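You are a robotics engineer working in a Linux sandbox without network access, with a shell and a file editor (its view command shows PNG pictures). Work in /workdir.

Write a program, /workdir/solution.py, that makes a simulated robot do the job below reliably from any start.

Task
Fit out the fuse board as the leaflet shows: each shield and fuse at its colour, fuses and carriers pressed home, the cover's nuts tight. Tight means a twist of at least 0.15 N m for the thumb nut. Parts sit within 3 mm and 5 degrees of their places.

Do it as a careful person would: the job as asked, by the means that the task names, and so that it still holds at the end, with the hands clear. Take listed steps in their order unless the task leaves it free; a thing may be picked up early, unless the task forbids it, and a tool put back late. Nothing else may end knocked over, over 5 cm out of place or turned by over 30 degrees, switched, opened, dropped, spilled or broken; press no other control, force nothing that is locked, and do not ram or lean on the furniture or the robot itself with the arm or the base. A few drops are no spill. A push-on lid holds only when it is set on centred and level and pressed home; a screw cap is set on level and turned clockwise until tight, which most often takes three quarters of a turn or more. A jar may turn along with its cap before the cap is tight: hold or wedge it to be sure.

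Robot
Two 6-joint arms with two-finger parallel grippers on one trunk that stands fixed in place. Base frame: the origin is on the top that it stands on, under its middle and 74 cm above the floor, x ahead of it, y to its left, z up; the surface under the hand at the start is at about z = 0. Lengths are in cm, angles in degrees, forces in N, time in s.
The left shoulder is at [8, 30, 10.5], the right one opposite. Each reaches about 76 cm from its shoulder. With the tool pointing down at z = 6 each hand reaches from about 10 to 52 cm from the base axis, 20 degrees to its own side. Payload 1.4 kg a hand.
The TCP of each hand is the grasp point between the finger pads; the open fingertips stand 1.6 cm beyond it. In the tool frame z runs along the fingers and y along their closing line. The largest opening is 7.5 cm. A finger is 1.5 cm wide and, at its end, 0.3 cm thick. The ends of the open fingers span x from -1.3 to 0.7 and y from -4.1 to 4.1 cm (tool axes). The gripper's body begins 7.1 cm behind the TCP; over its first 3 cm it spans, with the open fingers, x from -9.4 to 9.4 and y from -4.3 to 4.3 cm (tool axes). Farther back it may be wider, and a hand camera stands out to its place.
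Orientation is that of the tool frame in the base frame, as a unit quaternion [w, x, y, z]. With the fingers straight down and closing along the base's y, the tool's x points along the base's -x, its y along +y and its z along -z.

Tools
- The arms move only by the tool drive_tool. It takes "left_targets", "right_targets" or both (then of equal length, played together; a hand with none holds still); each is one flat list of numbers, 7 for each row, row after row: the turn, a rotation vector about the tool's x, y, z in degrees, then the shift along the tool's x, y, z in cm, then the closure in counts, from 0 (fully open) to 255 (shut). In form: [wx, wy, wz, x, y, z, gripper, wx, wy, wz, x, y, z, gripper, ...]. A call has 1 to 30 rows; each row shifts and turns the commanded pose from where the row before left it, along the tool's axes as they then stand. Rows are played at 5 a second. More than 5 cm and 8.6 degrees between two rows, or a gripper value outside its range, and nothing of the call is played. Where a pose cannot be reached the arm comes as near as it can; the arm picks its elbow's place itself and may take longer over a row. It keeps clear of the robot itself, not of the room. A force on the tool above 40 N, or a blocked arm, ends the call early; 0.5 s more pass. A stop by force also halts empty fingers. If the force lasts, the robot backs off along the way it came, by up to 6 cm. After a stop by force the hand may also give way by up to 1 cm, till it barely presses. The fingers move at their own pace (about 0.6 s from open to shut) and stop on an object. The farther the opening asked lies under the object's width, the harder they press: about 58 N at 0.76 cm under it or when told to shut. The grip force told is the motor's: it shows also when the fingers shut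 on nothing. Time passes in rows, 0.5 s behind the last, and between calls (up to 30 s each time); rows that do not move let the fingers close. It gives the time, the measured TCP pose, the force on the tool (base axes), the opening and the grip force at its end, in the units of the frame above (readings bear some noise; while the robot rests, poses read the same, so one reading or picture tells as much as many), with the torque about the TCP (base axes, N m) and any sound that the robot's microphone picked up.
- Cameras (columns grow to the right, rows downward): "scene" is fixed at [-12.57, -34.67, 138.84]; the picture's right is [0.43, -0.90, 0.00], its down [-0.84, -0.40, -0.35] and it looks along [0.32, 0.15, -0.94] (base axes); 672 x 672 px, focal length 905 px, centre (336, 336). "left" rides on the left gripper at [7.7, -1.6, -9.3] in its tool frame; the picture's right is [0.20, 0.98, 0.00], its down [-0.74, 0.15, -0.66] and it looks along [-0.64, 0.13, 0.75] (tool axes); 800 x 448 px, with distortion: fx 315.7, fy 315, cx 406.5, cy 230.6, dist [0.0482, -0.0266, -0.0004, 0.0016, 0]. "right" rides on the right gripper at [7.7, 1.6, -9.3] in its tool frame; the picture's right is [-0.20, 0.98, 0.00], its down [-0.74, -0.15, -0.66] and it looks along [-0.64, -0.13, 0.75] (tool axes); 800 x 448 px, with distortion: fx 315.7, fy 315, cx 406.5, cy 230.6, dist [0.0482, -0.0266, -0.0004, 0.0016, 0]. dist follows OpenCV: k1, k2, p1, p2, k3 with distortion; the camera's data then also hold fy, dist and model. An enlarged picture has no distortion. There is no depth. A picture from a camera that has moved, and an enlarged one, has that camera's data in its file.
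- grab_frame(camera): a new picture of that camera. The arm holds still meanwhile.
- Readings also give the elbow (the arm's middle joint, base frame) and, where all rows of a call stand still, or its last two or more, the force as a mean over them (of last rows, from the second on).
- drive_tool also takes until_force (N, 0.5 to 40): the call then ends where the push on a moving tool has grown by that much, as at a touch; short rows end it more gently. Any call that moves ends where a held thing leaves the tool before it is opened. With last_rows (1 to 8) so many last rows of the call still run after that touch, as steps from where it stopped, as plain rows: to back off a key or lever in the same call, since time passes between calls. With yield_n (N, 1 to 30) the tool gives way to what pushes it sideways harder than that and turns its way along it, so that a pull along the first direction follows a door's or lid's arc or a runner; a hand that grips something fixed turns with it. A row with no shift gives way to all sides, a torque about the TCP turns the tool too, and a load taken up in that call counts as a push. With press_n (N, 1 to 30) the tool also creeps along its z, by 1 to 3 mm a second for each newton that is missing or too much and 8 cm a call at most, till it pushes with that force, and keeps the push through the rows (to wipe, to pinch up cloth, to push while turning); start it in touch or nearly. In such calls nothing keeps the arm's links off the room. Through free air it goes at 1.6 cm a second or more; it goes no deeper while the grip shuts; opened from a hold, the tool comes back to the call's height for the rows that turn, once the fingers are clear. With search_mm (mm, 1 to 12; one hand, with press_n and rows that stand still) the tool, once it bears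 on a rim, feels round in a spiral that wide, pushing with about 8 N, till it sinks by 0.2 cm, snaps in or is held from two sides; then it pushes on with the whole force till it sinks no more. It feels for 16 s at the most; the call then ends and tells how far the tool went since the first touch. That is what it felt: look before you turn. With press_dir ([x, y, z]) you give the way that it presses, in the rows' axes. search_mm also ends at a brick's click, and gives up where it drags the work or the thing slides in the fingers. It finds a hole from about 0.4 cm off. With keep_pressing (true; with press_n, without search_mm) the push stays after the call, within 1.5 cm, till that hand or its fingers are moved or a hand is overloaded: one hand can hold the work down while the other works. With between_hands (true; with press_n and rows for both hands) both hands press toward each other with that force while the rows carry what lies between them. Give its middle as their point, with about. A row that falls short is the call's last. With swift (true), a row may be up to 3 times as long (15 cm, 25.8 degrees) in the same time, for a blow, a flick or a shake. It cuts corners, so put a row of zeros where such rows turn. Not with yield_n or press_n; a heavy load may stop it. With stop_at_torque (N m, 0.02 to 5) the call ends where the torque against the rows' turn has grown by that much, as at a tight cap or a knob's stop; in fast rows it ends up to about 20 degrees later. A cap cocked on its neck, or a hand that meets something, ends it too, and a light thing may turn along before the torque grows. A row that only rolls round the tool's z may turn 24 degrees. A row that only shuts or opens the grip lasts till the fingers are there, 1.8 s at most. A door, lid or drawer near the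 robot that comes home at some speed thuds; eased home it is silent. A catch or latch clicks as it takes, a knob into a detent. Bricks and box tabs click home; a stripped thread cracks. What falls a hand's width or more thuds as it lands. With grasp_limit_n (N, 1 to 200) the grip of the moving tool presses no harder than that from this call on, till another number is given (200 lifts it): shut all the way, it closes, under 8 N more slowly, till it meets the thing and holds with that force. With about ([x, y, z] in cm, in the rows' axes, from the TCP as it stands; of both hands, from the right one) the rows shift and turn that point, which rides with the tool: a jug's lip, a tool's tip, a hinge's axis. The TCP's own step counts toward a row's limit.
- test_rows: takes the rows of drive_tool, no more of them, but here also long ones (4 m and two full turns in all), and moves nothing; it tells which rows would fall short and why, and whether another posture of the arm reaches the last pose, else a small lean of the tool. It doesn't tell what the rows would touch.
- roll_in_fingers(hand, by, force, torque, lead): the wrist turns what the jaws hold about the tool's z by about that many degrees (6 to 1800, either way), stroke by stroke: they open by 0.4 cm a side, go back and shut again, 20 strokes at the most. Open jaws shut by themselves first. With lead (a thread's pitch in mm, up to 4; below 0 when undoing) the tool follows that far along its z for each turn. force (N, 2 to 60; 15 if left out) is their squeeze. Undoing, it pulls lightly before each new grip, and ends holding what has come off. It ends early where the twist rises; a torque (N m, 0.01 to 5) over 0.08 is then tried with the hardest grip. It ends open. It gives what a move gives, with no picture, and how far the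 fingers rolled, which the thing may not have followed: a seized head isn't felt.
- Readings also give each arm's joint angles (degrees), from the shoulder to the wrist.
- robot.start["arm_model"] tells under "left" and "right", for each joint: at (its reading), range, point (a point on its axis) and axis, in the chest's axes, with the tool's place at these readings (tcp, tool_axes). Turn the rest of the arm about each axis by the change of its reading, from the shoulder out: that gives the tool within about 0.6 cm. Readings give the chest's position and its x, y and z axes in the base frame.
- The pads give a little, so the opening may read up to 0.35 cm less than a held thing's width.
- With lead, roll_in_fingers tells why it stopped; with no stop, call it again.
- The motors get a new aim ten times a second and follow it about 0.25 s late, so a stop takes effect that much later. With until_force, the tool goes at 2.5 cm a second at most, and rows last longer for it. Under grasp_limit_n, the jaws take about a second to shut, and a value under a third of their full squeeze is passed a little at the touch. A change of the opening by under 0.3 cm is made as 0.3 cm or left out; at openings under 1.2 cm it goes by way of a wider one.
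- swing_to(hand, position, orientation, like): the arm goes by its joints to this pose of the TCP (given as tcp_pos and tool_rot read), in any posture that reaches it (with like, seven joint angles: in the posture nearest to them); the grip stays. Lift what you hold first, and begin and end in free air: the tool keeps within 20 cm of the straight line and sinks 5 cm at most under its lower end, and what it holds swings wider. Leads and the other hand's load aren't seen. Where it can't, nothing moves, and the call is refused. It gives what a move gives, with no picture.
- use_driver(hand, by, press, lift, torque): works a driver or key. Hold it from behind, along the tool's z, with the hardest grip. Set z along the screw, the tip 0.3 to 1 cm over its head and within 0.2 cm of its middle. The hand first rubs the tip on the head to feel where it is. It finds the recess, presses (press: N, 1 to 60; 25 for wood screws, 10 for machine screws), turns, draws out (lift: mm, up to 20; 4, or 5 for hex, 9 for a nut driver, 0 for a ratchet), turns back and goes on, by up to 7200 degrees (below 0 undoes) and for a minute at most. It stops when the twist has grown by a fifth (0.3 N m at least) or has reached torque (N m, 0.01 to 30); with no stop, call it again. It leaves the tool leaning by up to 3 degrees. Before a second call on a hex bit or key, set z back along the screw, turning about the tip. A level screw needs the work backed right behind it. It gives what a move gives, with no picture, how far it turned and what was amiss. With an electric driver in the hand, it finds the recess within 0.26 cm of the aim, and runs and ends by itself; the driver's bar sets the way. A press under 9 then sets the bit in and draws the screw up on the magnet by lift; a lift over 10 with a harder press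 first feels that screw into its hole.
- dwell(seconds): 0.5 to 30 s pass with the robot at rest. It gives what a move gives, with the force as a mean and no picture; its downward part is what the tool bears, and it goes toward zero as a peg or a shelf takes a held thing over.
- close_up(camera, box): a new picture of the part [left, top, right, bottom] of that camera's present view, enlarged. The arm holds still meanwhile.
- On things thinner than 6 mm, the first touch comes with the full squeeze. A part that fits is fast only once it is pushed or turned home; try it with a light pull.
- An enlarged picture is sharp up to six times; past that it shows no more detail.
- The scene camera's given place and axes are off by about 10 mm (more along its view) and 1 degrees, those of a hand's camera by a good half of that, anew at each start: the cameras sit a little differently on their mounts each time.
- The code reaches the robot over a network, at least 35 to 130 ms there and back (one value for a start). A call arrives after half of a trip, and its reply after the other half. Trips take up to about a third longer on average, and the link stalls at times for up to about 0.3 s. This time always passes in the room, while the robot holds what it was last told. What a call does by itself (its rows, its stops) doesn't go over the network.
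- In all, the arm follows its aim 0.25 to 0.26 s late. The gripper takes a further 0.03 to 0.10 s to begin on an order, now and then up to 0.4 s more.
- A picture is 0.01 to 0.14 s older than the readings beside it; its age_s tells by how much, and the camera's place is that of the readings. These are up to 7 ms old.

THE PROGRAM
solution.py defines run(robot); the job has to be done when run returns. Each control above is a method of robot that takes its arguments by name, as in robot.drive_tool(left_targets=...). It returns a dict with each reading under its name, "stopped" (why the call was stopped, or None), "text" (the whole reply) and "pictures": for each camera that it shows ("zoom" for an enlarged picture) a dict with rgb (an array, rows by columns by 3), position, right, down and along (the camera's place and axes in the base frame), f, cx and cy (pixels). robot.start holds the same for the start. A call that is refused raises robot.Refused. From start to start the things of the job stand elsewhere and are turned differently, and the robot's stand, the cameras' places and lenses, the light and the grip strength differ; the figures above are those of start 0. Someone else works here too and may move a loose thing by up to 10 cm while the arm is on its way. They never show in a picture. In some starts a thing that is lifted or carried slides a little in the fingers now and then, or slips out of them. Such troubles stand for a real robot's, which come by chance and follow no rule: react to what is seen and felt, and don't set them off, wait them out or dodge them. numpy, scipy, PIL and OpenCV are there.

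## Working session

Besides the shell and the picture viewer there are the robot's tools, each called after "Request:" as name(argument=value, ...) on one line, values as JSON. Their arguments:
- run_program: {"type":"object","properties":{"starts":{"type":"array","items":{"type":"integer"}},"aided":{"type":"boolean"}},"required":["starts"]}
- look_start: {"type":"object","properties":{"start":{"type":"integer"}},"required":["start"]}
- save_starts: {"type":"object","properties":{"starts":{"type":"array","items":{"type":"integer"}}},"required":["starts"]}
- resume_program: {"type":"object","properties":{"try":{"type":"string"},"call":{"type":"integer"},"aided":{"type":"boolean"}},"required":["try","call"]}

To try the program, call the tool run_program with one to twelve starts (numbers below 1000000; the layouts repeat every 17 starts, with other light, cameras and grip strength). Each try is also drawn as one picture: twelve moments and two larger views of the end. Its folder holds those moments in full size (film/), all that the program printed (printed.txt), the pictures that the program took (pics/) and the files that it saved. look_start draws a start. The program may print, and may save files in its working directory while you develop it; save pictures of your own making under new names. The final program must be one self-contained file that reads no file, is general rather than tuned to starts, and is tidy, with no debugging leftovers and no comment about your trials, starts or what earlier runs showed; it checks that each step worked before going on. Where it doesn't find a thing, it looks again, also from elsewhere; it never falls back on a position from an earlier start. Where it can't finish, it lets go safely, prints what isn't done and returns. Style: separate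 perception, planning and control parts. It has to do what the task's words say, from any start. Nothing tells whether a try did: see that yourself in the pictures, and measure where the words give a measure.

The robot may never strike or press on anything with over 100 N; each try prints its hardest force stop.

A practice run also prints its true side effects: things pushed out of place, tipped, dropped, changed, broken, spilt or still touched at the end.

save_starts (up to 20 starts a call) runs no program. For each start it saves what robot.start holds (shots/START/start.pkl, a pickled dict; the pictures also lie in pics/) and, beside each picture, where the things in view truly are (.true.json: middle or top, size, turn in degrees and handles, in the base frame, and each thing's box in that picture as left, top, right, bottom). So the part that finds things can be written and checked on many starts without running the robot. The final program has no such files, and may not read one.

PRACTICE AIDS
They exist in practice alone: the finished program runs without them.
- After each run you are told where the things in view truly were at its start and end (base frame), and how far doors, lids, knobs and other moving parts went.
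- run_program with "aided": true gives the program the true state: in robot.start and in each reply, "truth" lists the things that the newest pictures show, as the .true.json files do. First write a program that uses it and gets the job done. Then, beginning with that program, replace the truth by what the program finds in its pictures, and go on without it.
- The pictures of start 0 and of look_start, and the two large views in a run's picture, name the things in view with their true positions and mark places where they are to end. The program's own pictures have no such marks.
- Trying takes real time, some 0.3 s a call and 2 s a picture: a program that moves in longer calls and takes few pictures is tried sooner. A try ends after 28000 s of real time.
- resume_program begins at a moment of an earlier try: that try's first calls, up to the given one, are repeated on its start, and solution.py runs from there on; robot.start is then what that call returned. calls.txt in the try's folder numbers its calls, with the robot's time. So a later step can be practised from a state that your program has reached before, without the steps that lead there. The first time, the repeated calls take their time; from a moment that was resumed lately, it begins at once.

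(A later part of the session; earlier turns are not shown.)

```bash
cd /workdir; cat src/40_planning.py | grep -v '^\s*$'
```

```text
# ======================================================================================
# Planning
# ======================================================================================
# A place on the board: the thing's pose when it is home, and how far above that it is lined up.
Seat = namedtuple("Seat", "name kind home entry")
# The tool's pose in the thing's frame, the width between the pads, and how far askew the fingers come at it.
Grip = namedtuple("Grip", "pose width skew cost")
# An arm takes a thing with a grip and opening, and sets it down at a pose.
Move = namedtuple("Move", "arm grip opening goal cost")
TUCKED = np.array([0, -7.6, 89.4, 78.1, 90, 0])
PARKED = np.array([-80, -1.5, 97.5, 79, 90, 0])
TRAVEL_HEIGHT = 6.5
TRAVEL_ROOM = 1.8
LOOK_HEIGHT = 6.5
READY = 2.2
DIRECT_LIMIT = 9.0
NEVER = math.inf
def swung(angle):
    """The parked posture, swung about the arm's foot; 0 is straight ahead and more is inward."""
    return np.r_[angle, PARKED[1:]]
def tucked(posture):
    """The posture with the hand high and near, at the same bearing and roll."""
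    return np.r_[posture[0], TUCKED[1:5], posture[5]]
def lookout(arm, azimuth, radius, yaw):
    """A posture high over the table from which the hand's camera looks outward, turned by yaw."""
    place = arm.kin.foot + turn(Z * azimuth) @ X * radius + Z * 17
    return arm.kin.solve(frame(place, tool_turn(azimuth + yaw, -6)))
def seats():
    """The places on the board, in the order in which the leaflet fills them."""
    slots = list(enumerate(COLOURS))
    return ([Seat(SHIELDS[k].name, SHIELDS[k], frame((slot_x(k), 0, BOARD_TOP + SHIELD_HALF[2])), 3.8) for k, _ in slots]
            + [Seat(kind.name, kind, frame((slot_x(k), 0, CLIP_FLOOR + kind.height)), mouth(kind) + 1.0)
               for k, kind in enumerate(FUSES)]
            + [Seat(colour + " carrier", CARRIER, frame((slot_x(k), 0, CARRIER_LEVEL)), 3.3) for k, colour in slots]
            + [Seat("cover", COVER, frame((0, 0, COVER_LEVEL)), 5.4)]
            + [Seat(side + " nut", NUT, frame((x, 0, NUT_LEVEL)), 1.9) for side, x in (("left", -STUD_X), ("right", STUD_X))])
def holds(kind):
    """Ways to take a thing: yaw of the closing line, width, the fingertips' level, and whether it suits the board."""
    across, along, height = kind.half
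    if kind is NUT:
        return [(yaw, 2 * across, -0.5, True) for yaw in range(0, 180, 20)]
    if kind is COVER:
        return [(0, 1.1, 1.2, False), (90, 4.93, 1.2, True)]
    if kind.family == "fuse":
        return [(0, 2 * along, -0.1, True), (90, 2 * across, max(0.02 - height, -0.35), False)]
    level = 0.1 if kind is CARRIER else -0.35
    return [(0, 2 * along, level, True), (90, 2 * across, level, False)]
@lru_cache(None)
def grips(kind, fitting):
    """Grips to fit a thing with, or merely to fetch it."""
    found = []
    for yaw, width, level, suits in holds(kind):
        waist = kind.family == "fuse" and not suits
        pitches = range(-85, 86, 5) if waist else [0] if kind is NUT and fitting else range(-45, 46, 5)
        rolls = (0, -12, 12, -24, 24) if waist else [0]
        skews = [0] if fitting or kind is NUT else (0, -10, 10, -20, 20)
        for flip, pitch, roll in itertools.product((0, 180), pitches, rolls) if suits or not fitting else []:
            rotation = tool_turn(yaw + flip, 0, roll) @ turn(Y * pitch)
            lowest = (grid((-0.65, 0.71), [0], [FINGERTIP]) @ rotation.T)[:, 2].min()
            contact = 0 if kind.family == "fuse" else min(level + 0.6, (level + kind.half[2]) / 2)
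            axis = rotation[:, 2]
            pose = frame(Z * contact + axis * (level - lowest - contact) / axis[2], rotation)
            found += [Grip(pose, width, skew, 0.08 * abs(roll) + 0.07 * abs(skew) + 0.5 * (not suits)) for skew in skews]
    return found
def lean_cost(pose):
    lean = 180 - slope(pose)
    return 0.02 * lean + 0.0008 * lean ** 2 if lean < 50 else NEVER
def taking_pose(pose, grip):
    return stepped(pose, (0, 0, 0, 0, 0, grip.skew)) @ grip.pose
def nut_grip(place, yaw):
    """The tool's pose that has a nut at a place deep between the fingertips."""
    rotation = tool_turn(yaw)
    return frame(place + rotation @ (0.15, 0, 0.45 - FINGERTIP), rotation)
def by_the_ends(grip):
    return abs(grip[1, 1]) > 0.7
def levelled(kind, grip):
    """The tool's pose in a thing's frame; a round fuse's frame is rolled so that the tool stands over it."""
    if kind.family != "fuse":
        return grip
    if by_the_ends(grip):
        roll = math.degrees(math.atan2(grip[0, 2], -grip[2, 2]))
    else:
        roll = math.degrees(math.atan(grip[2, 1] / grip[0, 1]))
    return frame(rotation=turn(Y * roll)) @ grip
def turnings(kind, pose):
    """The poses in which a thing looks the same as in the given one."""
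    rolls = range(-30, 31, 10) if kind.family == "fuse" else [0]
    return [pose @ frame(rotation=turn(Z * yaw) @ turn(Y * roll))
            for yaw in range(0, 360, 10 if kind is NUT else 180) for roll in rolls]
@lru_cache(None)
def skin(kind):
    """Points on a thing's outside."""
    points = grid(*(np.linspace(-half, half, 2 + int(half / 0.5)) for half in kind.half))
    return points[(np.abs(points) > kind.half - 1e-6).any(1)]
class Planner:
    """Chooses arms, grips, places to set things down and ways through the air."""
    def __init__(self, world, arms):
        self.world, self.arms = world, arms
        self.avoided = []
    def hard_bodies(self):
        return self.world.fixtures() + POLE + [body for arm in self.arms for body in arm.kin.stand()]
    def soft_bodies(self, but=None):
        """The loose things, without one of them and without the rest if that one lies in it."""
        others = [thing for thing in self.world.known() if thing is not but]
        return [body for thing in others for body in thing.bodies()
                if not (thing.kind is REST and but is not None and body.depths(but.place[None])[0] < 0.3)]
    @staticmethod
    def reach_cost(arm, *poses):
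        cost, joints = 0, None
        for pose in poses:
            joints = arm.kin.solve(pose, joints)
            margin = arm.kin.margin(joints)
            if margin < 4:
                return NEVER
            cost = max(cost, 0.012 * max(0, 16 - margin) ** 2)
        return cost
    @staticmethod
    def room_cost(arm, pose, opening, hard, soft):
        """How awkward it is for the hand to be at a pose, and to come down to it."""
        fingers, body = carry(pose, finger_points(round(opening, 1))), carry(pose, arm.body)
        fingers = np.vstack([fingers, fingers[::3] + Z * 0.8, fingers[1::3] + Z * 1.8])
        room = min(body[:, 2].min() - 0.6, clearance(body, hard + soft) - 0.4, clearance(fingers, hard))
        if room < 0.15:
            return NEVER
        return 2 * max(0, 1.2 - room) + 8 * max(0, 0.5 - clearance(fingers, soft, 1.0))
    def robot_near(self, points, distance):
        return [body for body in POLE + [arm.kin.stand()[1] for arm in self.arms]
                if clearance(points, [body], distance + 1) < distance]
    def avoid(self, arm, pose, angle):
        """Rules out the tool's poses that are within an angle of one that didn't work."""
        self.avoided.append((arm, pose, angle))
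    def permitted(self, arm, pose):
        """Whether the hand may come down to a pose, with some room to spare, for all that the robot is near."""
        if any(arm is other and close(pose, failed, 0.12 * angle, angle) for other, failed, angle in self.avoided):
            return False
        near = self.robot_near(carry(pose, arm.points()), 8)
        if not near:
            return True
        if not all(other.parked for other in self.arms if other is not arm):
            return False
        closer = [shifted(pose, unit((body.middle - pose[:3, 3]) * (1, 1, 0)) * 0.5 - Z * 0.3) for body in near]
        path = [self.backed_off(arm, pose, LOOK_HEIGHT)] + [arm.kin.solve(each) for each in [raised(pose, READY)] + closer]
        if all(posture is not None for posture in path) and arm.may_go(path):
            return True
        self.avoid(arm, pose, 7)
        return False
    def takes(self, arm, thing, grip, hard, soft):
        """The cost of taking a thing with a grip, and the opening to come at it with."""
        pose = taking_pose(thing.pose, grip)
        cost = self.reach_cost(arm, pose, raised(pose, READY))
        if cost == NEVER:
            return NEVER, WIDEST
        needed = grip.width / math.cos(math.radians(grip.skew)) + 0.03 * abs(grip.skew)
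        options = [(min(needed + play, WIDEST), extra) for play, extra in ((1.6, 0), (1.0, 0.4), (0.6, 1.2))]
        return min((cost + extra + self.room_cost(arm, pose, opening, hard, soft), opening) for opening, extra in options)
    def seating(self, arm, seat, grip, width, hard):
        """The cost of bringing a thing home that is held with the tool at grip, and its pose there."""
        options = []
        if seat.kind.family in ("shield", "fuse", "carrier") and not by_the_ends(grip):
            return NEVER, None
        for home in turnings(seat.kind, self.world.board @ seat.home):
            pose = home @ levelled(seat.kind, grip)
            strokes = [stepped(pose, (0, 0, 0, 0, 0, yaw)) for yaw in (-25, 25) if seat.kind is NUT]
            cost = lean_cost(pose) + self.reach_cost(arm, pose, raised(pose, seat.entry + 0.3), *strokes)
            if cost < NEVER and seat.kind.family not in ("fuse", "nut"):
                cost += 0.3 * self.room_cost(arm, raised(pose, 0.8), width + 0.6, hard, [])
            options.append((cost, home))
        return min(options, key=lambda option: option[0])
    def moves(self, thing, seat, limit):
        """Moves that take a thing straight to a seat or, without one, merely take it; the cheapest first."""
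        hard, soft, waiting = self.hard_bodies(), self.soft_bodies(thing), []
        ranked = [(grip.cost + lean_cost(thing.pose @ grip.pose), grip) for grip in grips(thing.kind, bool(seat))]
        for least, grip in sorted((pair for pair in ranked if pair[0] < limit), key=lambda pair: pair[0]):
            while waiting and waiting[0].cost <= least:
                yield waiting.pop(0)
            for arm in (arm for arm in self.arms if norm(thing.place - arm.kin.foot) < 70):
                cost, opening = self.takes(arm, thing, grip, hard, soft)
                wanted = seat and least + cost < limit
                onward, home = self.seating(arm, seat, grip.pose, grip.width, hard) if wanted else (0, None)
                if least + cost + onward < limit:
                    bisect.insort(waiting, Move(arm, grip, opening, home, least + cost + onward), key=lambda move: move.cost)
        yield from waiting
    def choose(self, things, seat):
        """The thing to take next, and how: straight to its seat if that can be done, else to lay it elsewhere."""
        for goal, limit in ([(seat, DIRECT_LIMIT)] if seat else []) + [(None, 30)]:
            best = None
            for thing in things:
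                doubt = 12 * max(0, 0.8 - thing.score)
                for move in self.moves(thing, goal, limit - doubt):
                    if self.permitted(move.arm, taking_pose(thing.pose, move.grip)):
                        best, limit = (thing, move), move.cost + doubt
                        break
            if best:
                return best
        self.avoided.clear()
        raise Setback("no hand can take the %s" % things[0].kind.name)
    def still_good(self, thing, move):
        """Whether a move is about as good as it was, now that more is known."""
        cost = self.takes(move.arm, thing, move.grip, self.hard_bodies(), self.soft_bodies(thing))[0]
        pose = taking_pose(thing.pose, move.grip)
        return cost + lean_cost(pose) < move.cost + 1.0 and self.permitted(move.arm, pose)
    def free_spots(self, thing):
        """Bare places on the table, the roomiest and handiest first."""
        bodies = self.hard_bodies() + [body for other in self.world.known() if other is not thing for body in other.bodies()]
        span = [other.place[1] for other in self.world.things if other.score > 0] + [-30, 30]
        spots = grid(np.arange(12, 47, 2.0), np.arange(min(span), max(span), 2.0), [0.4])
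        room = np.min([body.depths(spots) for body in bodies], axis=0) - thing.kind.half[:2].max()
        robot = np.min([body.depths(spots) for body in self.robot_near(spots, 99)], axis=0)
        costs = 0.25 * np.maximum(0, 4 - room) ** 2 + 0.08 * np.maximum(0, 14 - robot) ** 2
        return spots[room > 0.8], costs[room > 0.8]
    def setting_down(self, arm, thing, grip, width, seat):
        """The cost and pose of the best place to lay a held thing so that it can be taken to its seat from there."""
        spots, costs = self.free_spots(thing)
        placer = min(self.arms, key=lambda each: norm(carry(self.world.board, seat.home[:3, 3]) - each.kin.foot))
        for each in (arm, placer):
            costs = costs + 0.012 * (np.linalg.norm(spots - each.kin.foot, axis=1) - 28) ** 2
        hard, soft, best, chosen = self.hard_bodies(), self.soft_bodies(thing), (NEVER, None), []
        grip = levelled(thing.kind, grip)
        for spot, spot_cost in sorted(zip(spots, costs), key=lambda pair: pair[1]):
            if spot_cost > best[0] - 1.5 or len(chosen) > (5 if best[1] is not None else 30):
                break
            if all(norm(spot - other) > 3.5 for other in chosen):
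                chosen.append(spot)
                options = []
                for yaw in range(0, 360, 20):
                    pose = upright((*spot[:2], thing.kind.height), yaw)
                    pose = pose if lean_cost(pose @ grip) < NEVER else pose @ frame(rotation=thing.tilt)
                    cost = spot_cost + self.reach_cost(arm, pose @ grip, raised(pose @ grip, 3))
                    if cost < best[0]:
                        options.append((cost + self.room_cost(arm, pose @ grip, width + 0.8, hard, soft), pose))
                for cost, pose in sorted(options, key=lambda option: option[0]):
                    if cost < best[0] and self.permitted(arm, pose @ grip):
                        laid = thing.moved_to(upright(pose[:3, 3], bearing(pose[:3, 0])))
                        onward = next(self.moves(laid, seat, min(DIRECT_LIMIT, best[0] - cost)), None)
                        best = (cost + onward.cost, pose) if onward else best
        return best
    @staticmethod
    def stroke(arm, nut):
        """The tool's poses at both ends of the longest handy clockwise turn of a nut from where the hand is."""
        yaw, room = bearing(arm.tool[:3, 1]) - 90, []
        for way in (1, -1):
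            margins = (arm.kin.margin(arm.kin.solve(nut_grip(nut, yaw + way * angle))) for angle in range(5, 125, 5))
            room.append(5 * len(list(itertools.takewhile(lambda margin: margin > 4, margins))))
        back = min(room[0], max(60, 120 - room[1]))
        return nut_grip(nut, yaw + back), nut_grip(nut, yaw - min(room[1], 120 - back))
    @staticmethod
    def backed_off(arm, pose, distance):
        """The posture that is a distance above a pose, and farther in or out where the arm needs that."""
        inward = (arm.kin.foot - pose[:3, 3]) * (1, 1, 0)
        pose = shifted(pose, -unit(inward) * distance * 0.3 * (norm(inward) < 18))
        inward = unit(inward)
        for lean, back in ((0, 0), (0, 0.4), (1, 0), (1, 0.4), (2, 0), (2, 0.4), (1, 0.9), (2, 0.9), (3, 0.9), (2, 1.5)):
            rotation = turn(np.cross(Z, inward) * lean * distance) @ pose[:3, :3]
            posture = arm.kin.solve(frame(pose[:3, 3] + (Z + inward * back) * distance, rotation))
            if arm.kin.margin(posture) > 4:
                return posture
        return None
    def ways_out(self, arm, posture):
        """Ever longer lists of postures that lead from a posture up into free air."""
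        ways, pose = [[posture]], arm.kin.pose(posture)
        for distance in (2.5, 6, 11):
            higher = self.backed_off(arm, pose, distance)
            if higher is not None:
                ways.append(ways[-1] + [higher])
        return ways + [ways[-1] + [tucked(posture)]]
    def route(self, arm, goal):
        """Postures that lead to a goal, well clear of everything except where it begins and ends."""
        points, bodies = arm.points(), self.hard_bodies() + self.soft_bodies()
        bodies += [body for other in self.arms if other is not arm for body in other.kin.links(other.posture) + other.blocks()]
        def measure(posture):
            pose = arm.kin.pose(posture)
            placed = carry(pose, points)
            return pose[:3, 3], placed[:, 2].min(), clearance(placed, bodies)
        ends = [measure(arm.posture), measure(goal)]
        @lru_cache(None)
        def shortfall(first, second):
            worst = 0
            for posture in np.linspace(first, second, 2 + int(np.abs(np.subtract(first, second)).max() / 2.5)):
                place, height, room = measure(posture)
                away = [(norm(place - end), end_height, end_room) for end, end_height, end_room in ends]
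                worst = max(worst, min([TRAVEL_HEIGHT] + [low - 0.3 + 0.45 * way for way, low, _ in away]) - height,
                            min([TRAVEL_ROOM] + [tight - 0.35 + 0.12 * way for way, _, tight in away]) - room)
                if worst > 0.8:
                    break
            return worst
        paths = [out + back[::-1] for out in self.ways_out(arm, arm.posture) for back in self.ways_out(arm, goal)]
        for allowed in (0, 0.2, 0.4, 0.8):
            for path in sorted(paths, key=len):
                if all(shortfall(tuple(first), tuple(second)) <= allowed for first, second in zip(path, path[1:])):
                    return path[1:]
        raise Setback("no clear way for the %s arm" % arm.side)
```

```bash
cd /workdir; cat src/36_world.py src/34_detect.py | grep -v '^\s*$'; cat dev/e_full.py; wc dev/harness.py
```

```text
def straightened(kind, pose):
    """A pose with the turn that the thing's symmetry leaves free chosen so that its z points up."""
    place, rotation = pose[:3, 3], pose[:3, :3]
    if kind.family == "fuse":
        across = unit(np.cross(rotation[:, 1], Z))
        return frame(place, np.column_stack([across, rotation[:, 1], np.cross(across, rotation[:, 1])]))
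    if kind.family == "shield" and rotation[2, 2] < 0:
        return stepped(pose, (0, 0, 0, 0, 180, 0))
    return pose
def slope(pose):
    return math.degrees(math.acos(np.clip(pose[2, 2], -1, 1)))
def grounded(kind, found, view, doubt):
    """A fit that is moved along its line of sight onto the table, if its height may be that far off."""
    pose = straightened(kind, found.pose)
    if slope(pose) < kind.flat:
        pose = upright(pose[:3, 3], bearing(pose[:3, 0]))
    height = kind.half @ np.abs(pose[2, :3])
    if abs(pose[2, 3] - height) < doubt:
        pose = frame(view.ground(view.pixels(pose[:3, 3]), height), pose[:3, :3])
    return found._replace(pose=pose)
class Thing:
    """A loose thing. Its score tells how well its place is borne out; at 0 it has to be found again."""
    def __init__(self, kind, found):
        self.kind, self.home, self.held = kind, None, False
        self.pose, self.score = straightened(kind, found.pose), found.score
    def take(self, found):
        """Takes a new pose; of those that look the same, the one that is turned least from the last."""
        pose = straightened(self.kind, found.pose)
        yaw = bearing(self.pose[:3, 0] @ pose[:3, :3])
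        yaw = yaw if self.kind is NUT else 180 * round(yaw / 180)
        self.pose, self.score = stepped(pose, (0, 0, 0, 0, 0, yaw)), found.score
    @property
    def place(self):
        return self.pose[:3, 3]
    @property
    def on_table(self):
        return slope(self.pose) < self.kind.flat and self.place[2] < self.kind.height + 0.3
    @property
    def tilt(self):
        return turn(Z * -bearing(self.pose[:3, 0])) @ self.pose[:3, :3]
    def bodies(self):
        return [solid.at(self.pose) for solid in self.kind.solids]
    def moved_to(self, pose):
        return Thing(self.kind, Fit(pose, None, 1.0))
class World:
    """What is known about the board, the leaflet and the loose things."""
    def __init__(self, calibration):
        self.calibration, self.leaflet, self.things = calibration, None, []
        self.filled = {}
    @property
    def board(self):
        return self.calibration.board
    def loose(self, kind=None):
        return [thing for thing in self.things if thing.home is None and not thing.held and kind in (None, thing.kind)]
    def fitted(self):
        return [thing for thing in self.things if thing.home is not None]
    def fit_in(self, thing, seat, home):
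        thing.home, thing.score, self.filled[seat.name] = home, 1.0, thing
    def missing(self, kind):
        return kind.count - sum(thing.kind is kind and thing.score > 0 for thing in self.things)
    def fitted_bodies(self, board=None):
        board = self.board if board is None else board
        return [solid.at(board @ thing.home) for thing in self.fitted() for solid in thing.kind.solids]
    def fixtures(self):
        """The bodies that stay where they are."""
        bodies = BOARD.shape.bodies(self.board) + self.fitted_bodies()
        return bodies + (LEAFLET.shape.bodies(self.leaflet) if self.leaflet is not None else [])
    def known(self, kind=None):
        return [thing for thing in self.loose(kind) if thing.score > 0]
    def burden(self, thing):
        """A fuse that lies on top of a thing, or None."""
        for other in self.known():
            if other.kind.family == "fuse" and thing.kind.family != "fuse" and other.place[2] > thing.place[2]:
                if (np.abs(carry(inverse(thing.pose), other.place)[:2]) < thing.kind.half[:2] + 0.2).all():
                    return other
        return None
    def observe(self, view, around=None, radius=None, kinds=LOOSE):
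        """Finds the loose things in a view, or within radius of a place, and brings their poses up to date."""
        plan, blocks, taken = Plan(view, 0.9, around, radius), self.fixtures(), {}
        for kind in kinds:
            if self.loose(kind) or self.missing(kind):
                same = taken.setdefault(kind.colour, [])
                alike = [body for colour in ALIKE.get(kind.colour, ()) for body in taken.get(colour, [])]
                fits = detect(plan, kind, blocks, same + alike)
                self.merge(kind, [grounded(kind, found, view, 0.035 * view.eye[2]) for found in fits], plan, blocks)
                same += [Solid.box(-kind.half - 0.2, kind.half + 0.2).at(found.pose) for found in fits]
    def merge(self, kind, fits, plan, blocks):
        known = self.loose(kind)
        while known and fits:
            thing, index = min(itertools.product(known, range(len(fits))),
                               key=lambda pair: norm(pair[0].place - fits[pair[1]].pose[:3, 3]))
            if norm(thing.place - fits[index].pose[:3, 3]) > 4.5:
                break
            found = fits.pop(index)
            if found.score > thing.score - 0.15:
                thing.take(found)
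            known.remove(thing)
        for thing in known:
            if plan.covers(thing.place, kind.half.max() + 1.5, blocks):
                thing.score = min(thing.score, 0.2)
        for found in fits:
            weakest = min(known, key=lambda thing: thing.score, default=None)
            if sum(thing.kind is kind for thing in self.things) < kind.count:
                self.things.append(Thing(kind, found))
            elif weakest is not None and (weakest.score < found.score - 0.1 or kind.count == 1 and found.score > 0.85):
                weakest.take(found)
                known.remove(weakest)
CELL = 0.2
TABLE = ((0.0, 68.0), (-88.0, 88.0))
ALIKE = {"white": ["cream"], "brass": ["cream", "wood"]}
def ramp(value, low, high):
    return np.clip((value - low) / (high - low), 0, 1)
def stitch(whole, tiles):
    """One sharp view from a whole picture and from enlargements of its parts, given row by row."""
    count, size = len(tiles), whole["rgb"].shape[0]
    part, rows = size // count, []
    for j, row in enumerate(tiles):
        rows.append([])
        for i, tile in enumerate(row):
            small = cv2.resize(tile["rgb"], (part, part), interpolation=cv2.INTER_AREA) + 1.0
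            ratio = (whole["rgb"][j * part:(j + 1) * part, i * part:(i + 1) * part] + 1.0) / small
            rows[-1].append(tile["rgb"] * np.median(ratio, axis=(0, 1)).astype(np.float32))
    first = tiles[0][0]
    rgb = np.vstack([np.hstack(row) for row in rows])
    return View(rgb, first["f"], (first["cx"], first["cy"]), camera_pose(first))
class Plan:
    """A view laid flat onto a level plane, with how much each cell of it shows of each colour."""
    def __init__(self, view, height, around=None, radius=None):
        self.view, self.height = view, height
        limits = np.array(TABLE)
        if around is not None:
            limits = np.clip(np.array(around)[:2, None] + (-radius, radius), limits[:, :1] - 8, limits[:, 1:])
        self.xs, self.ys = (np.arange(low, high + CELL, CELL) for low, high in limits)
        points = np.stack(np.broadcast_arrays(self.xs[:, None], self.ys[None, :], height), axis=-1)
        local = view.local(points)
        pixels = view.project(local)
        self.shown = (local[..., 2] > 2) & ((pixels > 0) & (pixels < view.size - 1)).all(-1)
        log = view.sample(view.log, pixels)
        light, red, blue = log.mean(-1), log[..., 0] - log[..., 1], log[..., 2] - log[..., 1]
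        grey = self.shown & (np.abs(red) < 0.22) & (np.abs(blue) < 0.25)
        if grey.sum() > 100:
            grey &= light > np.percentile(light[grey], 75) - 0.5
            red, blue = red - np.median(red[grey]), blue - np.median(blue[grey])
            grey &= np.hypot(red, blue) < 0.08
        lighter = light - self.surroundings(light, grey)
        self.colours = {
            "white": ramp(lighter, 0.05, 0.2) * ramp(np.hypot(red, blue), 0.2, 0.12),
            "blue": ramp(blue - red, 0.35, 0.6),
            "red": ramp(red, 0.55, 0.8),
            "green": ramp(-red, 0.2, 0.4) * ramp(-blue, 0.0, 0.15),
            "cream": ramp(-blue, 0.07, 0.14) * ramp(-blue, 0.55, 0.45) * ramp(np.abs(red), 0.2, 0.13),
            "brass": ramp(-blue, 0.25, 0.55) * ramp(red, 0.55, 0.45) * ramp(red, -0.15, -0.05),
            "wood": ramp(-blue, 0.2, 0.35) * ramp(red, 0.1, 0.18) * ramp(red, 0.5, 0.4),
            "brown": ramp(red, 0.08, 0.2) * ramp(-lighter, 0.25, 0.5),
            "dark": ramp(-lighter, 0.2, 0.5) * ramp(red, 0.02, 0.1)}
    @staticmethod
    def surroundings(light, grey):
        """How light the bare table is round each cell."""
        weight = grey.astype(np.float32)
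        mean = (light * weight).sum() / (weight.sum() + 1e-3)
        return (blur(light * weight, 3.0) + 0.02 * mean) / (blur(weight, 3.0) + 0.02)
    def covers(self, place, reach, blocks):
        """Whether all within reach of a place shows clearly."""
        corners = place + grid((-reach, reach), (-reach, reach), [0])
        within = (corners[:, :2] > (self.xs[0], self.ys[0])).all() and (corners[:, :2] < (self.xs[-1], self.ys[-1])).all()
        return within and self.view.scale(place) > 11 and self.view.shows(corners, blocks, 12).all()
    def spots(self, colour, size, least, most):
        """Places where a patch of the colour, about size cm across, stands out; the clearest first."""
        share = (self.colours[colour] * self.shown).astype(np.float32)
        response = blur(share, 0.35 * size) - blur(share, 0.9 * size)
        window = np.ones((2 * round(0.3 * size / CELL) + 1,) * 2, np.uint8)
        rows, columns = np.nonzero((response == cv2.dilate(response, window)) & (response > least))
        order = np.argsort(-response[rows, columns])[:most]
        return np.c_[self.xs[rows[order]], self.ys[columns[order]], np.full(len(order), self.height)]
def blur(image, size):
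    """A plan blurred over size cm."""
    shrink = max(1, int(size / CELL / 3))
    small = cv2.resize(image, None, fx=1 / shrink, fy=1 / shrink, interpolation=cv2.INTER_AREA)
    small = cv2.GaussianBlur(small, (0, 0), size / CELL / shrink)
    return cv2.resize(small, image.shape[::-1], interpolation=cv2.INTER_CUBIC)
# How to seek each family: size of its patch of colour, least response, yaws to try, radius and grain of the scan,
# and the score that is enough.
Search = namedtuple("Search", "size least yaws radius grain enough")
SEARCHES = {
    "board": Search(16, 0.08, range(-135, -44, 5), 6.0, 0.35, 0.33),
    "rest": Search(8, 0.08, range(0, 180, 8), 4.0, 0.3, 0.55),
    "cover": Search(12, 0.025, range(0, 180, 5), 5.0, 0.25, 0.55),
    "carrier": Search(4, 0.1, range(0, 180, 12), 1.5, 0.18, 0.65),
    "shield": Search(4.5, 0.05, range(0, 180, 12), 1.5, 0.15, 0.62),
    "nut": Search(2.2, 0.1, [0], 0.8, 0.12, 0.4),
    "fuse": Search(1.6, 0.04, range(0, 180, 15), 0.5, 0.1, 0.58)}
ROUGHLY_FLAT = spread_of(1, 1, 1, 3, 3, 10)
ANY_SLOPE = spread_of(1, 1, 1.2, 15, 1, 15)
def lying_poses(kind, spot):
    return [upright((*spot[:2], kind.height), yaw) for yaw in SEARCHES[kind.family].yaws]
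def leaning_poses(spot):
    return [frame(spot, turn(Z * yaw) @ turn(X * tilt)) for tilt in (30, 60) for yaw in range(0, 360, 24)]
def identify(view, kind, spot, blocks):
    """The best fit of a kind of thing near a spot."""
    search = SEARCHES[kind.family]
    if kind is not BOARD:
        spot = view.ground(view.pixels(spot), kind.height)
    spread = ANY_SLOPE if kind.family == "fuse" else ROUGHLY_FLAT
    found = locate([view], kind.shape, lying_poses(kind, spot), search.radius, spread, blocks, 2, search.grain)
    if kind.family == "fuse" and kind.colour != "white" and found.score < 0.7:
        other = locate([view], kind.shape, leaning_poses(spot), search.radius, spread, blocks, 3, search.grain)
        found = max(found, other, key=lambda each: each.score)
    return found
def detect(plan, kind, blocks, taken=()):
    """Fits of a kind of thing wherever its colour shows in a plan, the best first.
    Blocks are bodies that hide it; taken are bodies whose colour is already accounted for.
    """
    search, view, fits = SEARCHES[kind.family], plan.view, []
    spots = plan.spots(kind.colour, search.size, search.least, 200)
    for spot in spots[view.shows(spots, list(blocks) + list(taken))][:kind.count + 7]:
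        if all(norm(spot[:2] - found.pose[:2, 3]) > kind.half[:2].min() for found in fits):
            found = identify(view, kind, spot, blocks)
            if found.score > search.enough:
                fits.append(found)
    fits.sort(key=lambda found: -found.score)
    return [found for k, found in enumerate(fits)
            if all(norm(found.pose[:2, 3] - other.pose[:2, 3]) > kind.half[:2].min() for other in fits[:k])]
def find_leaflet(view, board):
    """The leaflet stands somewhere behind the board and faces the robot."""
    poses = [upright((58, board[1, 3] + aside, 0), yaw) for yaw in range(-120, -59, 4) for aside in (-20, 0, 20)]
    return locate([view], LEAFLET.shape, poses, 13, spread_of(2, 2, 0.3, 1, 1, 4), BOARD.shape.bodies(board), 4, 0.6)
from harness import *
_fill=Job.fill
def fill(self,seat):
    log('==',seat.name,'t %.0f'%S['last'].get('clock',0)); _fill(self,seat); checkpoint(self,seat.name.replace(' ',''))
Job.fill=fill
_survey=Job.survey
def survey(self):
    _survey(self); log('   known',[(t.kind.name,t.place.round(1).tolist(),round(t.score,2)) for t in self.world.things]); checkpoint(self,'survey')
Job.survey=survey
def run(robot):
    t0=time.time(); sol.run(Spy(robot)); log('real %.0f'%(time.time()-t0))
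    L=open('log.txt').read().split('\n'); import builtins
    builtins.print(len([l for l in L if 'Trying again' in l]),'setbacks;',[l for l in L if '!!' in l][-1])
  93  357 5439 dev/harness.py
```

```bash
cd /workdir; cat dev/harness.py; cat src/30_vision.py | grep -v '^\s*$' | sed -n 1,160p; cat sumlog.py lg.sh
```

```text
import sol, os, pickle, time, sys
from sol import *
np.set_printoptions(precision=2,suppress=True,linewidth=220)
S=dict(n=0,calls=0,truth=None,robot=None,last=None,pics=True)
LOG=open('log.txt','a')
def log(*a): print('[%d]'%S['calls'],*a,file=LOG,flush=True)
class Spy:
    def __init__(s,r): s.r=r; s.start=r.start; s.Refused=r.Refused
    def __getattr__(s,n):
        f=getattr(s.r,n)
        def g(**k):
            o=f(**k); S['calls']+=1; S['last']=o
            if o.get('truth') is not None: S['truth']=o['truth']
            if o.get('sound') or o.get('stopped'): log('   ..',n,'sound:',o.get('sound'),'stopped:',o.get('stopped'),o.get('left_ft_force'),o.get('right_ft_force'))
            elif any(w in o['text'] for w in('click','thud','crack','sound')): log('   ..',n,[l for l in o['text'].split('\n') if any(w in l for w in('click','thud','crack','sound'))])
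            return o
        return g
FITS=[]
_fit=sol.fit
def fit_(views,shape,*a,**k):
    f=_fit(views,shape,*a,**k); FITS.append((views,shape,f,k.get('blocks',a[3] if len(a)>3 else ()),[v.pose for v in views])); return f
sol.fit=fit_
def snap(tag,view,items=()):
    if not S['pics']: return
    os.makedirs('dbg',exist_ok=True); im=view.smooth.clip(0,255).astype(np.uint8)[...,::-1].copy()
    for shape,pose,blocks in items:
        for u in view.pixels(carry(pose,view.contour(shape,pose,blocks).points)): cv2.circle(im,tuple(u.round().astype(int).tolist()),1,(255,0,255),-1)
    cv2.putText(im,'%d %s'%(S['calls'],tag),(5,22),0,.7,(0,255,255),2); S['n']+=1
    cv2.imwrite('dbg/%04d_%02d_%s.jpg'%(S['calls'],S['n']%100,tag.split()[0]),im,[1,85])
def wrap_scout(name):
    f=getattr(Scout,name)
    def g(self,arm,*a,**k):
        FITS.clear()
        try: return f(self,arm,*a,**k)
        finally:
            if FITS:
                views,shape,b,blocks,poses=max([x for x in FITS if name=='board' or x[1] is not BOARD.shape] or FITS,key=lambda x:x[2].score)
                for v,p in zip(views,poses):
                    keep=v.pose; v.pose=p; snap('%s %.2f'%(name,b.score),v,[(shape,b.pose,blocks)]); v.pose=keep
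                extra=''
                with open('fits.pkl','ab') as fh: pickle.dump((name,S['calls'],arm.side,next((k.name for k in LOOSE+[BOARD] if k.shape is shape),None),[(cv2.imencode('.png',v.raw)[1],v.focal,v.centre+.5,p,v.blocks) for v,p in zip(views,poses)],b,blocks,arm.tool,arm.opening),fh)
                if name=='board': extra='off %s'%step_between(self.world.board,views[0].pose@inverse(poses[0])@b.pose)+' B %s'%self.world.calibration.state[36:]
                if name=='held': extra='grip %s w %.2f'%(np.r_[inverse(arm.hold)[:3,3],turn_of(DOWN.T@inverse(arm.hold)[:3,:3])],arm.opening)
                log('  ',name,arm.side[0],'%.2f'%b.score,b.pose[:3,3],'slope %.1f'%slope(b.pose),'yaw %.1f'%bearing(b.pose[:3,0]),extra)
    setattr(Scout,name,g)
for n in('board','thing','held','seated'): wrap_scout(n)
def true(name,near=None):
    tt=[t for t in S['truth'] or [] if t['name']==name]
    if near is not None and tt: tt=[min(tt,key=lambda t:norm(np.array(t['centre'])-near))]
    return [(t['centre'],t.get('yaw',t.get('turn')),t.get('tilt'),t.get('foot_top_z')) for t in tt]
NAME=lambda k:{'shield':k.colour+' fuse shield','fuse':k.colour+' cartridge fuse','carrier':'fuse carrier','cover':'fuse cover','nut':'thumb nut','rest':'fuse rest'}[k.family]
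def checkpoint(job,tag):
    keep=job.robot
    for o in (job,job.scout,*job.arms): o.robot=None
    pickle.dump((job,S['calls'],keep.start,[LOOSE.index(t.kind) for t in job.world.things]),open('cp_%s.pkl'%tag,'wb'))
    for o in (job,job.scout,*job.arms): o.robot=keep
    log('checkpoint',tag)
def restore(path,robot):
    job,S['calls'],start,kinds=pickle.load(open(path,'rb')); r=Spy(robot); r.start=start
    for o in (job,job.scout,*job.arms): o.robot=r
    for t,k in zip(job.world.things,kinds): t.kind=LOOSE[k]
    return job

sol.print=lambda *a: log('!!',*a)
_obs=World.observe
def obs(self,view,*a,**k):
    before={t:(t.place.copy(),t.score) for t in self.things}; t0=time.time(); _obs(self,view,*a,**k)
    ch=['%s %s %.2f'%(t.kind.name,t.place.round(1).tolist(),t.score) for t in self.loose() if t not in before or norm(before[t][0]-t.place)>1 or abs(before[t][1]-t.score)>.3]
    snap('observe',view,[(t.kind.shape,t.pose,()) for t in self.known()]); log('   observe %.1fs'%(time.time()-t0),'; '.join(ch))
World.observe=obs
_choose=Planner.choose
def choose(self,*a):
    t,m=_choose(self,*a); log('   choose',t.kind.name,t.place,m.arm.side,'cost %.1f'%m.cost,'open %.1f'%m.opening,'skew',m.grip.skew,'lean %.0f'%(180-slope(t.pose@m.grip.pose)),'direct' if m.goal is not None else 'relay'); return t,m
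Planner.choose=choose

_vi=View.__init__
def vi(self,rgb,*a,**k): _vi(self,rgb,*a,**k); self.raw=rgb
View.__init__=vi

def wrap_arm(name):
    f=getattr(Arm,name)
    def g(self,*a,**k):
        o=f(self,*a,**k); log('   %s'%name,'' if o is None else '%.2f'%o,'z %.2f'%self.tool[2,3],'F',self.force); return o
    setattr(Arm,name,g)
for n in('lower','press'): wrap_arm(n)
_seated=Scout.seated
def seated(self,arm,thing,home):
    o=_seated(self,arm,thing,home); log('>> seated',thing.kind.name,o,true(NAME(thing.kind),carry(self.world.board,home[:3,3]))); return o
Scout.seated=seated
_tighten=Job.tighten
def tighten(self,arm,*a):
    t0=arm.twist; o=_tighten(self,arm,*a); log('   tighten',t0,'->',arm.twist,o); return o
Job.tighten=tighten
# ======================================================================================
# Perception
# ======================================================================================
Fit = namedtuple("Fit", "pose spread score")
Edges = namedtuple("Edges", "view points normals targets weights found")
def spread_of(*deviations):
    return np.diag(np.square(np.array(deviations, float)))
def camera_pose(picture):
    return frame(picture["position"], squared_up(np.column_stack([picture[k] for k in ("right", "down", "along")])))
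class View:
    """A picture without distortion, with the place of its camera and the bodies that stand in its way."""
    def __init__(self, rgb, focal, centre, pose, blocks=()):
        self.smooth = cv2.GaussianBlur(rgb.astype(np.float32), (0, 0), 0.8)
        self.log = np.log(self.smooth + 8)
        self.size = np.array(rgb.shape[1::-1])
        self.focal, self.centre = focal, np.array(centre) - 0.5
        self.pose, self.blocks = pose, list(blocks)
    @property
    def eye(self):
        return self.pose[:3, 3]
    def local(self, points):
        return (np.asarray(points, float) - self.eye) @ self.pose[:3, :3]
    def project(self, local):
        return local[..., :2] * (self.focal / np.maximum(local[..., 2:], 1e-3)) + self.centre.astype(local.dtype)
    def pixels(self, points):
        return self.project(self.local(points))
    def scale(self, point):
        """Pixels to a cm at a point."""
        return self.focal / max(self.local(point)[2], 2.0)
    def ground(self, pixel, height):
        """The point at a height that shows at a pixel; far away where the pixel looks above it."""
        ray = self.pose[:3, :3] @ np.r_[(pixel - self.centre) / self.focal, 1]
        return self.eye + ray * (height - self.eye[2]) / min(ray[2], -0.02)
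    def shows(self, points, blocks=(), border=3):
        pixels = self.pixels(points)
        shown = ((pixels > border) & (pixels < self.size - 1 - border)).all(1) & (self.local(points)[:, 2] > 2)
        shown[shown] = ~hidden(self.blocks + list(blocks), self.eye, points[shown], 0.03)
        return shown
    def sample(self, image, pixels):
        pixels = pixels.astype(np.float32)
        return cv2.remap(image, pixels[..., 0], pixels[..., 1], cv2.INTER_LINEAR, borderMode=cv2.BORDER_REPLICATE)
    def contour(self, shape, pose, blocks=()):
        """The samples of a shape that show in this picture, in the shape's frame."""
        outline = shape.outline(carry(inverse(pose), self.eye))
        shown = self.shows(carry(pose, outline.points), blocks)
        return Outline(*(column[shown] for column in outline))
    def rates(self, pose, points, normals):
        """Pixels that points of a thing move along normals with each shift and turn of the thing."""
        local = self.local(carry(pose, points))
        depth = local[:, 2:]
        rate = np.hstack([normals / depth, -dot(normals, local[:, :2])[:, None] / depth ** 2]) * self.focal
        rate = rate @ self.pose[:3, :3].T @ pose[:3, :3]
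        return np.hstack([rate, np.radians(np.cross(points, rate))])
def find_edges(view, shape, pose, reach, blocks):
    """Looks across a shape's contour, reach pixels each way, for the edges of the picture."""
    index, points, outward = view.contour(shape, pose, blocks)
    if len(index) == 0:
        return None
    pixels = view.pixels(carry(pose, points))
    tangents = unit(view.pixels(carry(pose, points + 0.01 * shape.along[index])) - pixels)
    normals = tangents[:, ::-1] * (1, -1)
    normals *= np.where(dot(normals, view.pixels(carry(pose, points + 0.01 * outward)) - pixels) < 0, -1, 1)[:, None]
    offsets = np.arange(-reach - 1, reach + 2)
    lines = pixels[:, None] + normals[:, None] * offsets[:, None]
    colours = sum(view.sample(view.smooth, lines + tangents[:, None] * side) for side in (-1.5, 0, 1.5)) / 3
    change, step, offsets = (colours[:, :-2] - colours[:, 2:]) / 2, shape.step[index], offsets[1:-1]
    strength = np.where(step.any(1)[:, None], dot(change, step[:, None]), np.linalg.norm(change, axis=2))
    shaded = (step.min(1) > 0.55)[:, None]    # in shade, white may be darker than what lies behind it
    strength = np.maximum(strength, -0.7 * strength * shaded)
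    middle = strength[:, 1:-1]
    peaks = np.where((middle > strength[:, :-2]) & (middle >= strength[:, 2:]), middle, 0)
    best = np.argmax(np.sqrt(np.maximum(peaks, 0)) * np.exp(-0.5 * (offsets[1:-1] / reach) ** 2), axis=1)
    rows = np.arange(len(index))
    before, peak, after = (strength[rows, best + k] for k in range(3))
    shift = offsets[best + 1] + np.clip(0.5 * (before - after) / np.minimum(before - 2 * peak + after, -1e-6), -1, 1)
    found = peaks[rows, best] > 2.5
    return Edges(view, points, normals, pixels + normals * shift[:, None], shape.weight[index],
                 found * np.clip(peak / 8, 0, 1))
def misses(edges, pose):
    return dot(edges.targets - edges.view.pixels(carry(pose, edges.points)), edges.normals)
def fit(views, shape, guess, spread, reach, blocks=(), start=None):
    """Lays a shape onto the edges in some pictures.
    The guess may be off as the covariance spread says; edges are sought within reach cm of it. The
    score is the share of the contour that an edge bears out.
    """
    pose, prior = guess if start is None else start, np.linalg.inv(spread)
    scales = [view.scale(pose[:3, 3]) for view in views]
    reaches = [reach]
    while reaches[-1] * max(scales) > 4:
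        reaches.append(reaches[-1] * 0.6)
    for reach in reaches + reaches[-1:]:
        spans = [max(3, round(reach * scale)) for scale in scales]
        seen = [(find_edges(view, shape, pose, span, blocks), span) for view, span in zip(views, spans)]
        seen = [(edges, span) for edges, span in seen if edges]
        if not seen:
            return Fit(guess, spread, 0.0)
        for lap in range(4):
            matrix, pull = prior.copy(), -prior @ step_between(guess, pose)
            for edges, span in seen:
                miss, rates = misses(edges, pose), edges.view.rates(pose, edges.points, edges.normals)
                slack = max(0.8, span * 0.5 * 0.6 ** lap)
                weights = edges.weights * edges.found / (1 + (miss / slack) ** 2) ** 2 / slack ** 2
                matrix += rates.T @ (rates * weights[:, None])
                pull += rates.T @ (weights * miss)
            pose = stepped(pose, np.linalg.solve(matrix, pull))
    agreed = total = 0
    for edges, _ in seen:
        close = np.abs(misses(edges, pose)) < max(1.0, 0.03 * edges.view.scale(pose[:3, 3]))
        agreed += edges.weights @ (close & (edges.found > 0))
        total += edges.weights.sum()
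    step = step_between(guess, pose)
    likely = step @ prior @ step < 60
    return Fit(pose, np.linalg.inv(matrix), likely * agreed / (total + 3))
def scan(view, shape, poses, radius, blocks=(), grain=0.15, normal=Z):
    """Slides a shape from each pose over the plane with the given normal, within radius cm.
    Gives (contrast, pose) for the place where the colours inside and outside its contour differ most
    in the expected way, the best first.
    """
    results = []
    for pose in poses:
        index, points, outward = view.contour(shape, pose, blocks)
        known = shape.step[index].any(1)
        if known.sum() < 8:
            continue
        index, points, outward = index[known], carry(pose, points[known]), outward[known] @ pose[:3, :3].T
        place = pose[:3, 3]
        gap = max(grain, 1.5 / view.scale(place))
        span = np.arange(-math.ceil(radius / gap / 1.2), math.ceil(radius / gap / 1.2) + 1) * gap * 1.2
        shifts = grid(span, span) @ circle(normal, 4)[:2]
        slides = (shifts @ view.pose[:3, :3]).astype(np.float32)[:, None]
        inner, outer = (view.sample(view.log, view.project(view.local(points + outward * side).astype(np.float32) + slides))
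                        for side in (-gap, gap))
        weights = shape.weight[index]
        contrast = np.tanh(dot(inner - outer, shape.step[index]) / 0.25) @ weights / (weights.sum() + 6)
        best = np.argmax(contrast)
        results.append((contrast[best], shifted(pose, shifts[best])))
    return sorted(results, key=lambda result: -result[0])
def locate(views, shape, poses, radius, spread, blocks=(), tries=2, grain=0.15, normal=Z):
    """Scans the first picture from some poses and fits the shape at the best places."""
    fits = [fit(views, shape, pose, spread, 2 * grain, blocks)
            for contrast, pose in scan(views[0], shape, poses, radius, blocks, grain, normal)[:tries] if contrast > 0.2]
    return max(fits, key=lambda found: found.score, default=Fit(poses[0], spread, 0.0))
import sys,re
for d in sys.argv[1:]:
    print('##',d); out=[]; low=0; last=None
    for l in open(f'/workdir/runs/{d}/log.txt'):
        l=l.rstrip()
        m=re.match(r'\[(\d+)\] *(.*)',l)
        if not m: continue
        n,t=m.groups()
        if t.startswith('=='): out.append('\n[%s]%s:'%(n,t[2:].split(' t ')[0]))
        elif t.startswith('!!'): out.append('<%s %s>'%(n,t[3:].replace('Trying again: ','')[:70]))
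        elif t.startswith('choose'): out.append(('R' if 'relay' in t else 'D')+('l' if ' left ' in t else 'r'))
        elif t.startswith('lower'): out.append('.')
        elif t.startswith('..') and 'thud' in t: out.append('THUD')
        elif t.startswith('real'): out.append(t)
    print(' '.join(out).replace('. .','..').replace('. .','..'))
#!/bin/bash
# lg.sh run from to [width]
awk -v a=$2 -v b=$3 -F'[][]' '$2>=a && $2<=b' /workdir/runs/$1/log.txt | grep -v "board [lr]" | sed 's/  */ /g; s/\[ /[/g' | cut -c1-${4:-170} | head -${5:-45}
```

```bash
cd /workdir; ./lg.sh 038_start38 815 912 190 60; ls runs/038_start38/dbg | awk -F_ '$1>=815 && $1<=912' | tr '\n' ' '
```

```text
[816] seated r 0.65 [31.14 -15.65 6.94] slope 1.6 yaw -91.1 
[816] >> seated green fuse [-0. -0.04 -0.01 -1.5 0. 0. ] [([32.5, -15.1, 7.0], -90.0, 6, [6.1, 7.9])]
[816] checkpoint greenfuse
[816] == white carrier t 0
[816] choose carrier [34.52 -51.23 1.59] right cost 0.4 open 6.2 skew 0 lean 5 direct
[821] observe 0.1s 
[822] thing r 0.94 [34.01 -51.14 1.61] slope 1.6 yaw 109.4 
[824] thing r 0.95 [33.99 -51.08 1.62] slope 1.5 yaw 109.3 
[829] held r 0.69 [33.95 -50.93 3.48] slope 1.4 yaw 109.5 grip [-0.06 0.02 1.86 -7. 1.88 -179.52] w 4.59
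[836] held r 0.56 [31.28 -5.57 10.53] slope 0.3 yaw -91.3 grip [-0.07 0.03 1.84 -6.86 1.82 -179.42] w 4.59
[842] held r 0.69 [31.21 -6.78 9.19] slope 36.6 yaw -91.9 grip [-2.51 -0.01 1.28 49.06 -4.15 -171.11] w 4.59
[842] !! Trying again: the right arm can't reach along a line
[843] held r 0.71 [31.19 -6.78 9.2 ] slope 36.9 yaw -91.9 grip [-2.51 0.01 1.27 49.49 -4.36 -170.95] w 4.59
[849] observe 0.1s 
[850] held r 0.70 [26.59 -47.5 7.75] slope 32.4 yaw 17.0 grip [-1.66 -0.02 1.81 61.9 -4.25 -168.42] w 4.59
[855] lower 1.18 z 3.78 F [-0.8 1.2 3.3]
[858] choose carrier [26.5 -36.36 1.59] right cost 0.4 open 6.2 skew 0 lean 5 direct
[864] observe 0.1s 
[865] thing r 0.97 [26.08 -36.66 1.61] slope 0.1 yaw 90.9 
[867] thing r 0.95 [26.07 -36.59 1.62] slope 0.6 yaw 91.0 
[871] held r 0.79 [25.99 -36.78 3.89] slope 0.7 yaw 91.0 grip [-0.06 -0.02 1.71 0.29 -5.48 0.15] w 4.59
[878] held r 0.50 [31.33 -5.41 10.43] slope 3.1 yaw 87.9 grip [-0.06 -0.02 1.71 0.29 -5.48 0.15] w 4.59
[878] !! Trying again: the carrier has left the hand
[879] held r 0.50 [31.3 -5.47 10.46] slope 2.1 yaw 89.5 grip [-0.06 -0.02 1.71 0.29 -5.48 0.15] w 4.59
[882] choose carrier [37.22 -31.43 1.59] right cost 0.4 open 6.2 skew 0 lean 5 direct
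[885] observe 0.1s 
[886] thing r 0.97 [36.87 -31.85 1.6 ] slope 0.1 yaw 98.6 
[888] thing r 0.93 [36.84 -31.87 1.56] slope 0.6 yaw 98.5 
[894] held r 0.71 [36.76 -32. 3.55] slope 1.6 yaw 98.7 grip [-0.15 -0.02 1.91 0.91 -5.97 0.28] w 4.59
[901] held r 0.54 [31.29 -5.64 10.83] slope 4.9 yaw 90.6 grip [-0.1 -0.01 1.89 0.52 -5.04 -0.08] w 4.59
[907] held r 0.54 [31.23 -5.63 10.72] slope 3.8 yaw 90.6 grip [-0.1 -0.01 1.89 0.52 -5.04 -0.08] w 4.59
[907] !! Trying again: the carrier has left the hand
[908] held r 0.56 [31.38 -5.38 10.32] slope 6.6 yaw 91.7 grip [-0.1 -0.01 1.89 0.52 -5.04 -0.08] w 4.59
[911] choose carrier [28.33 -47.17 2.01] right cost 0.5 open 6.2 skew 0 lean 6 direct
0815_38_board.jpg 0815_39_board.jpg 0816_40_seated.jpg 0821_41_observe.jpg 0822_42_thing.jpg 0824_43_thing.jpg 0829_44_held.jpg 0835_45_board.jpg 0835_46_board.jpg 0836_47_held.jpg 0841_48_board.jpg 0841_49_board.jpg 0842_50_held.jpg 0843_51_held.jpg 0849_52_observe.jpg 0850_53_held.jpg 0864_54_observe.jpg 0865_55_thing.jpg 0867_56_thing.jpg 0871_57_held.jpg 0877_58_board.jpg 0877_59_board.jpg 0878_60_held.jpg 0879_61_held.jpg 0885_62_observe.jpg 0886_63_thing.jpg 0888_64_thing.jpg 0894_65_held.jpg 0900_66_board.jpg 0900_67_board.jpg 0901_68_held.jpg 0906_69_board.jpg 0906_70_board.jpg 0907_71_held.jpg 0908_72_held.jpg 
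```

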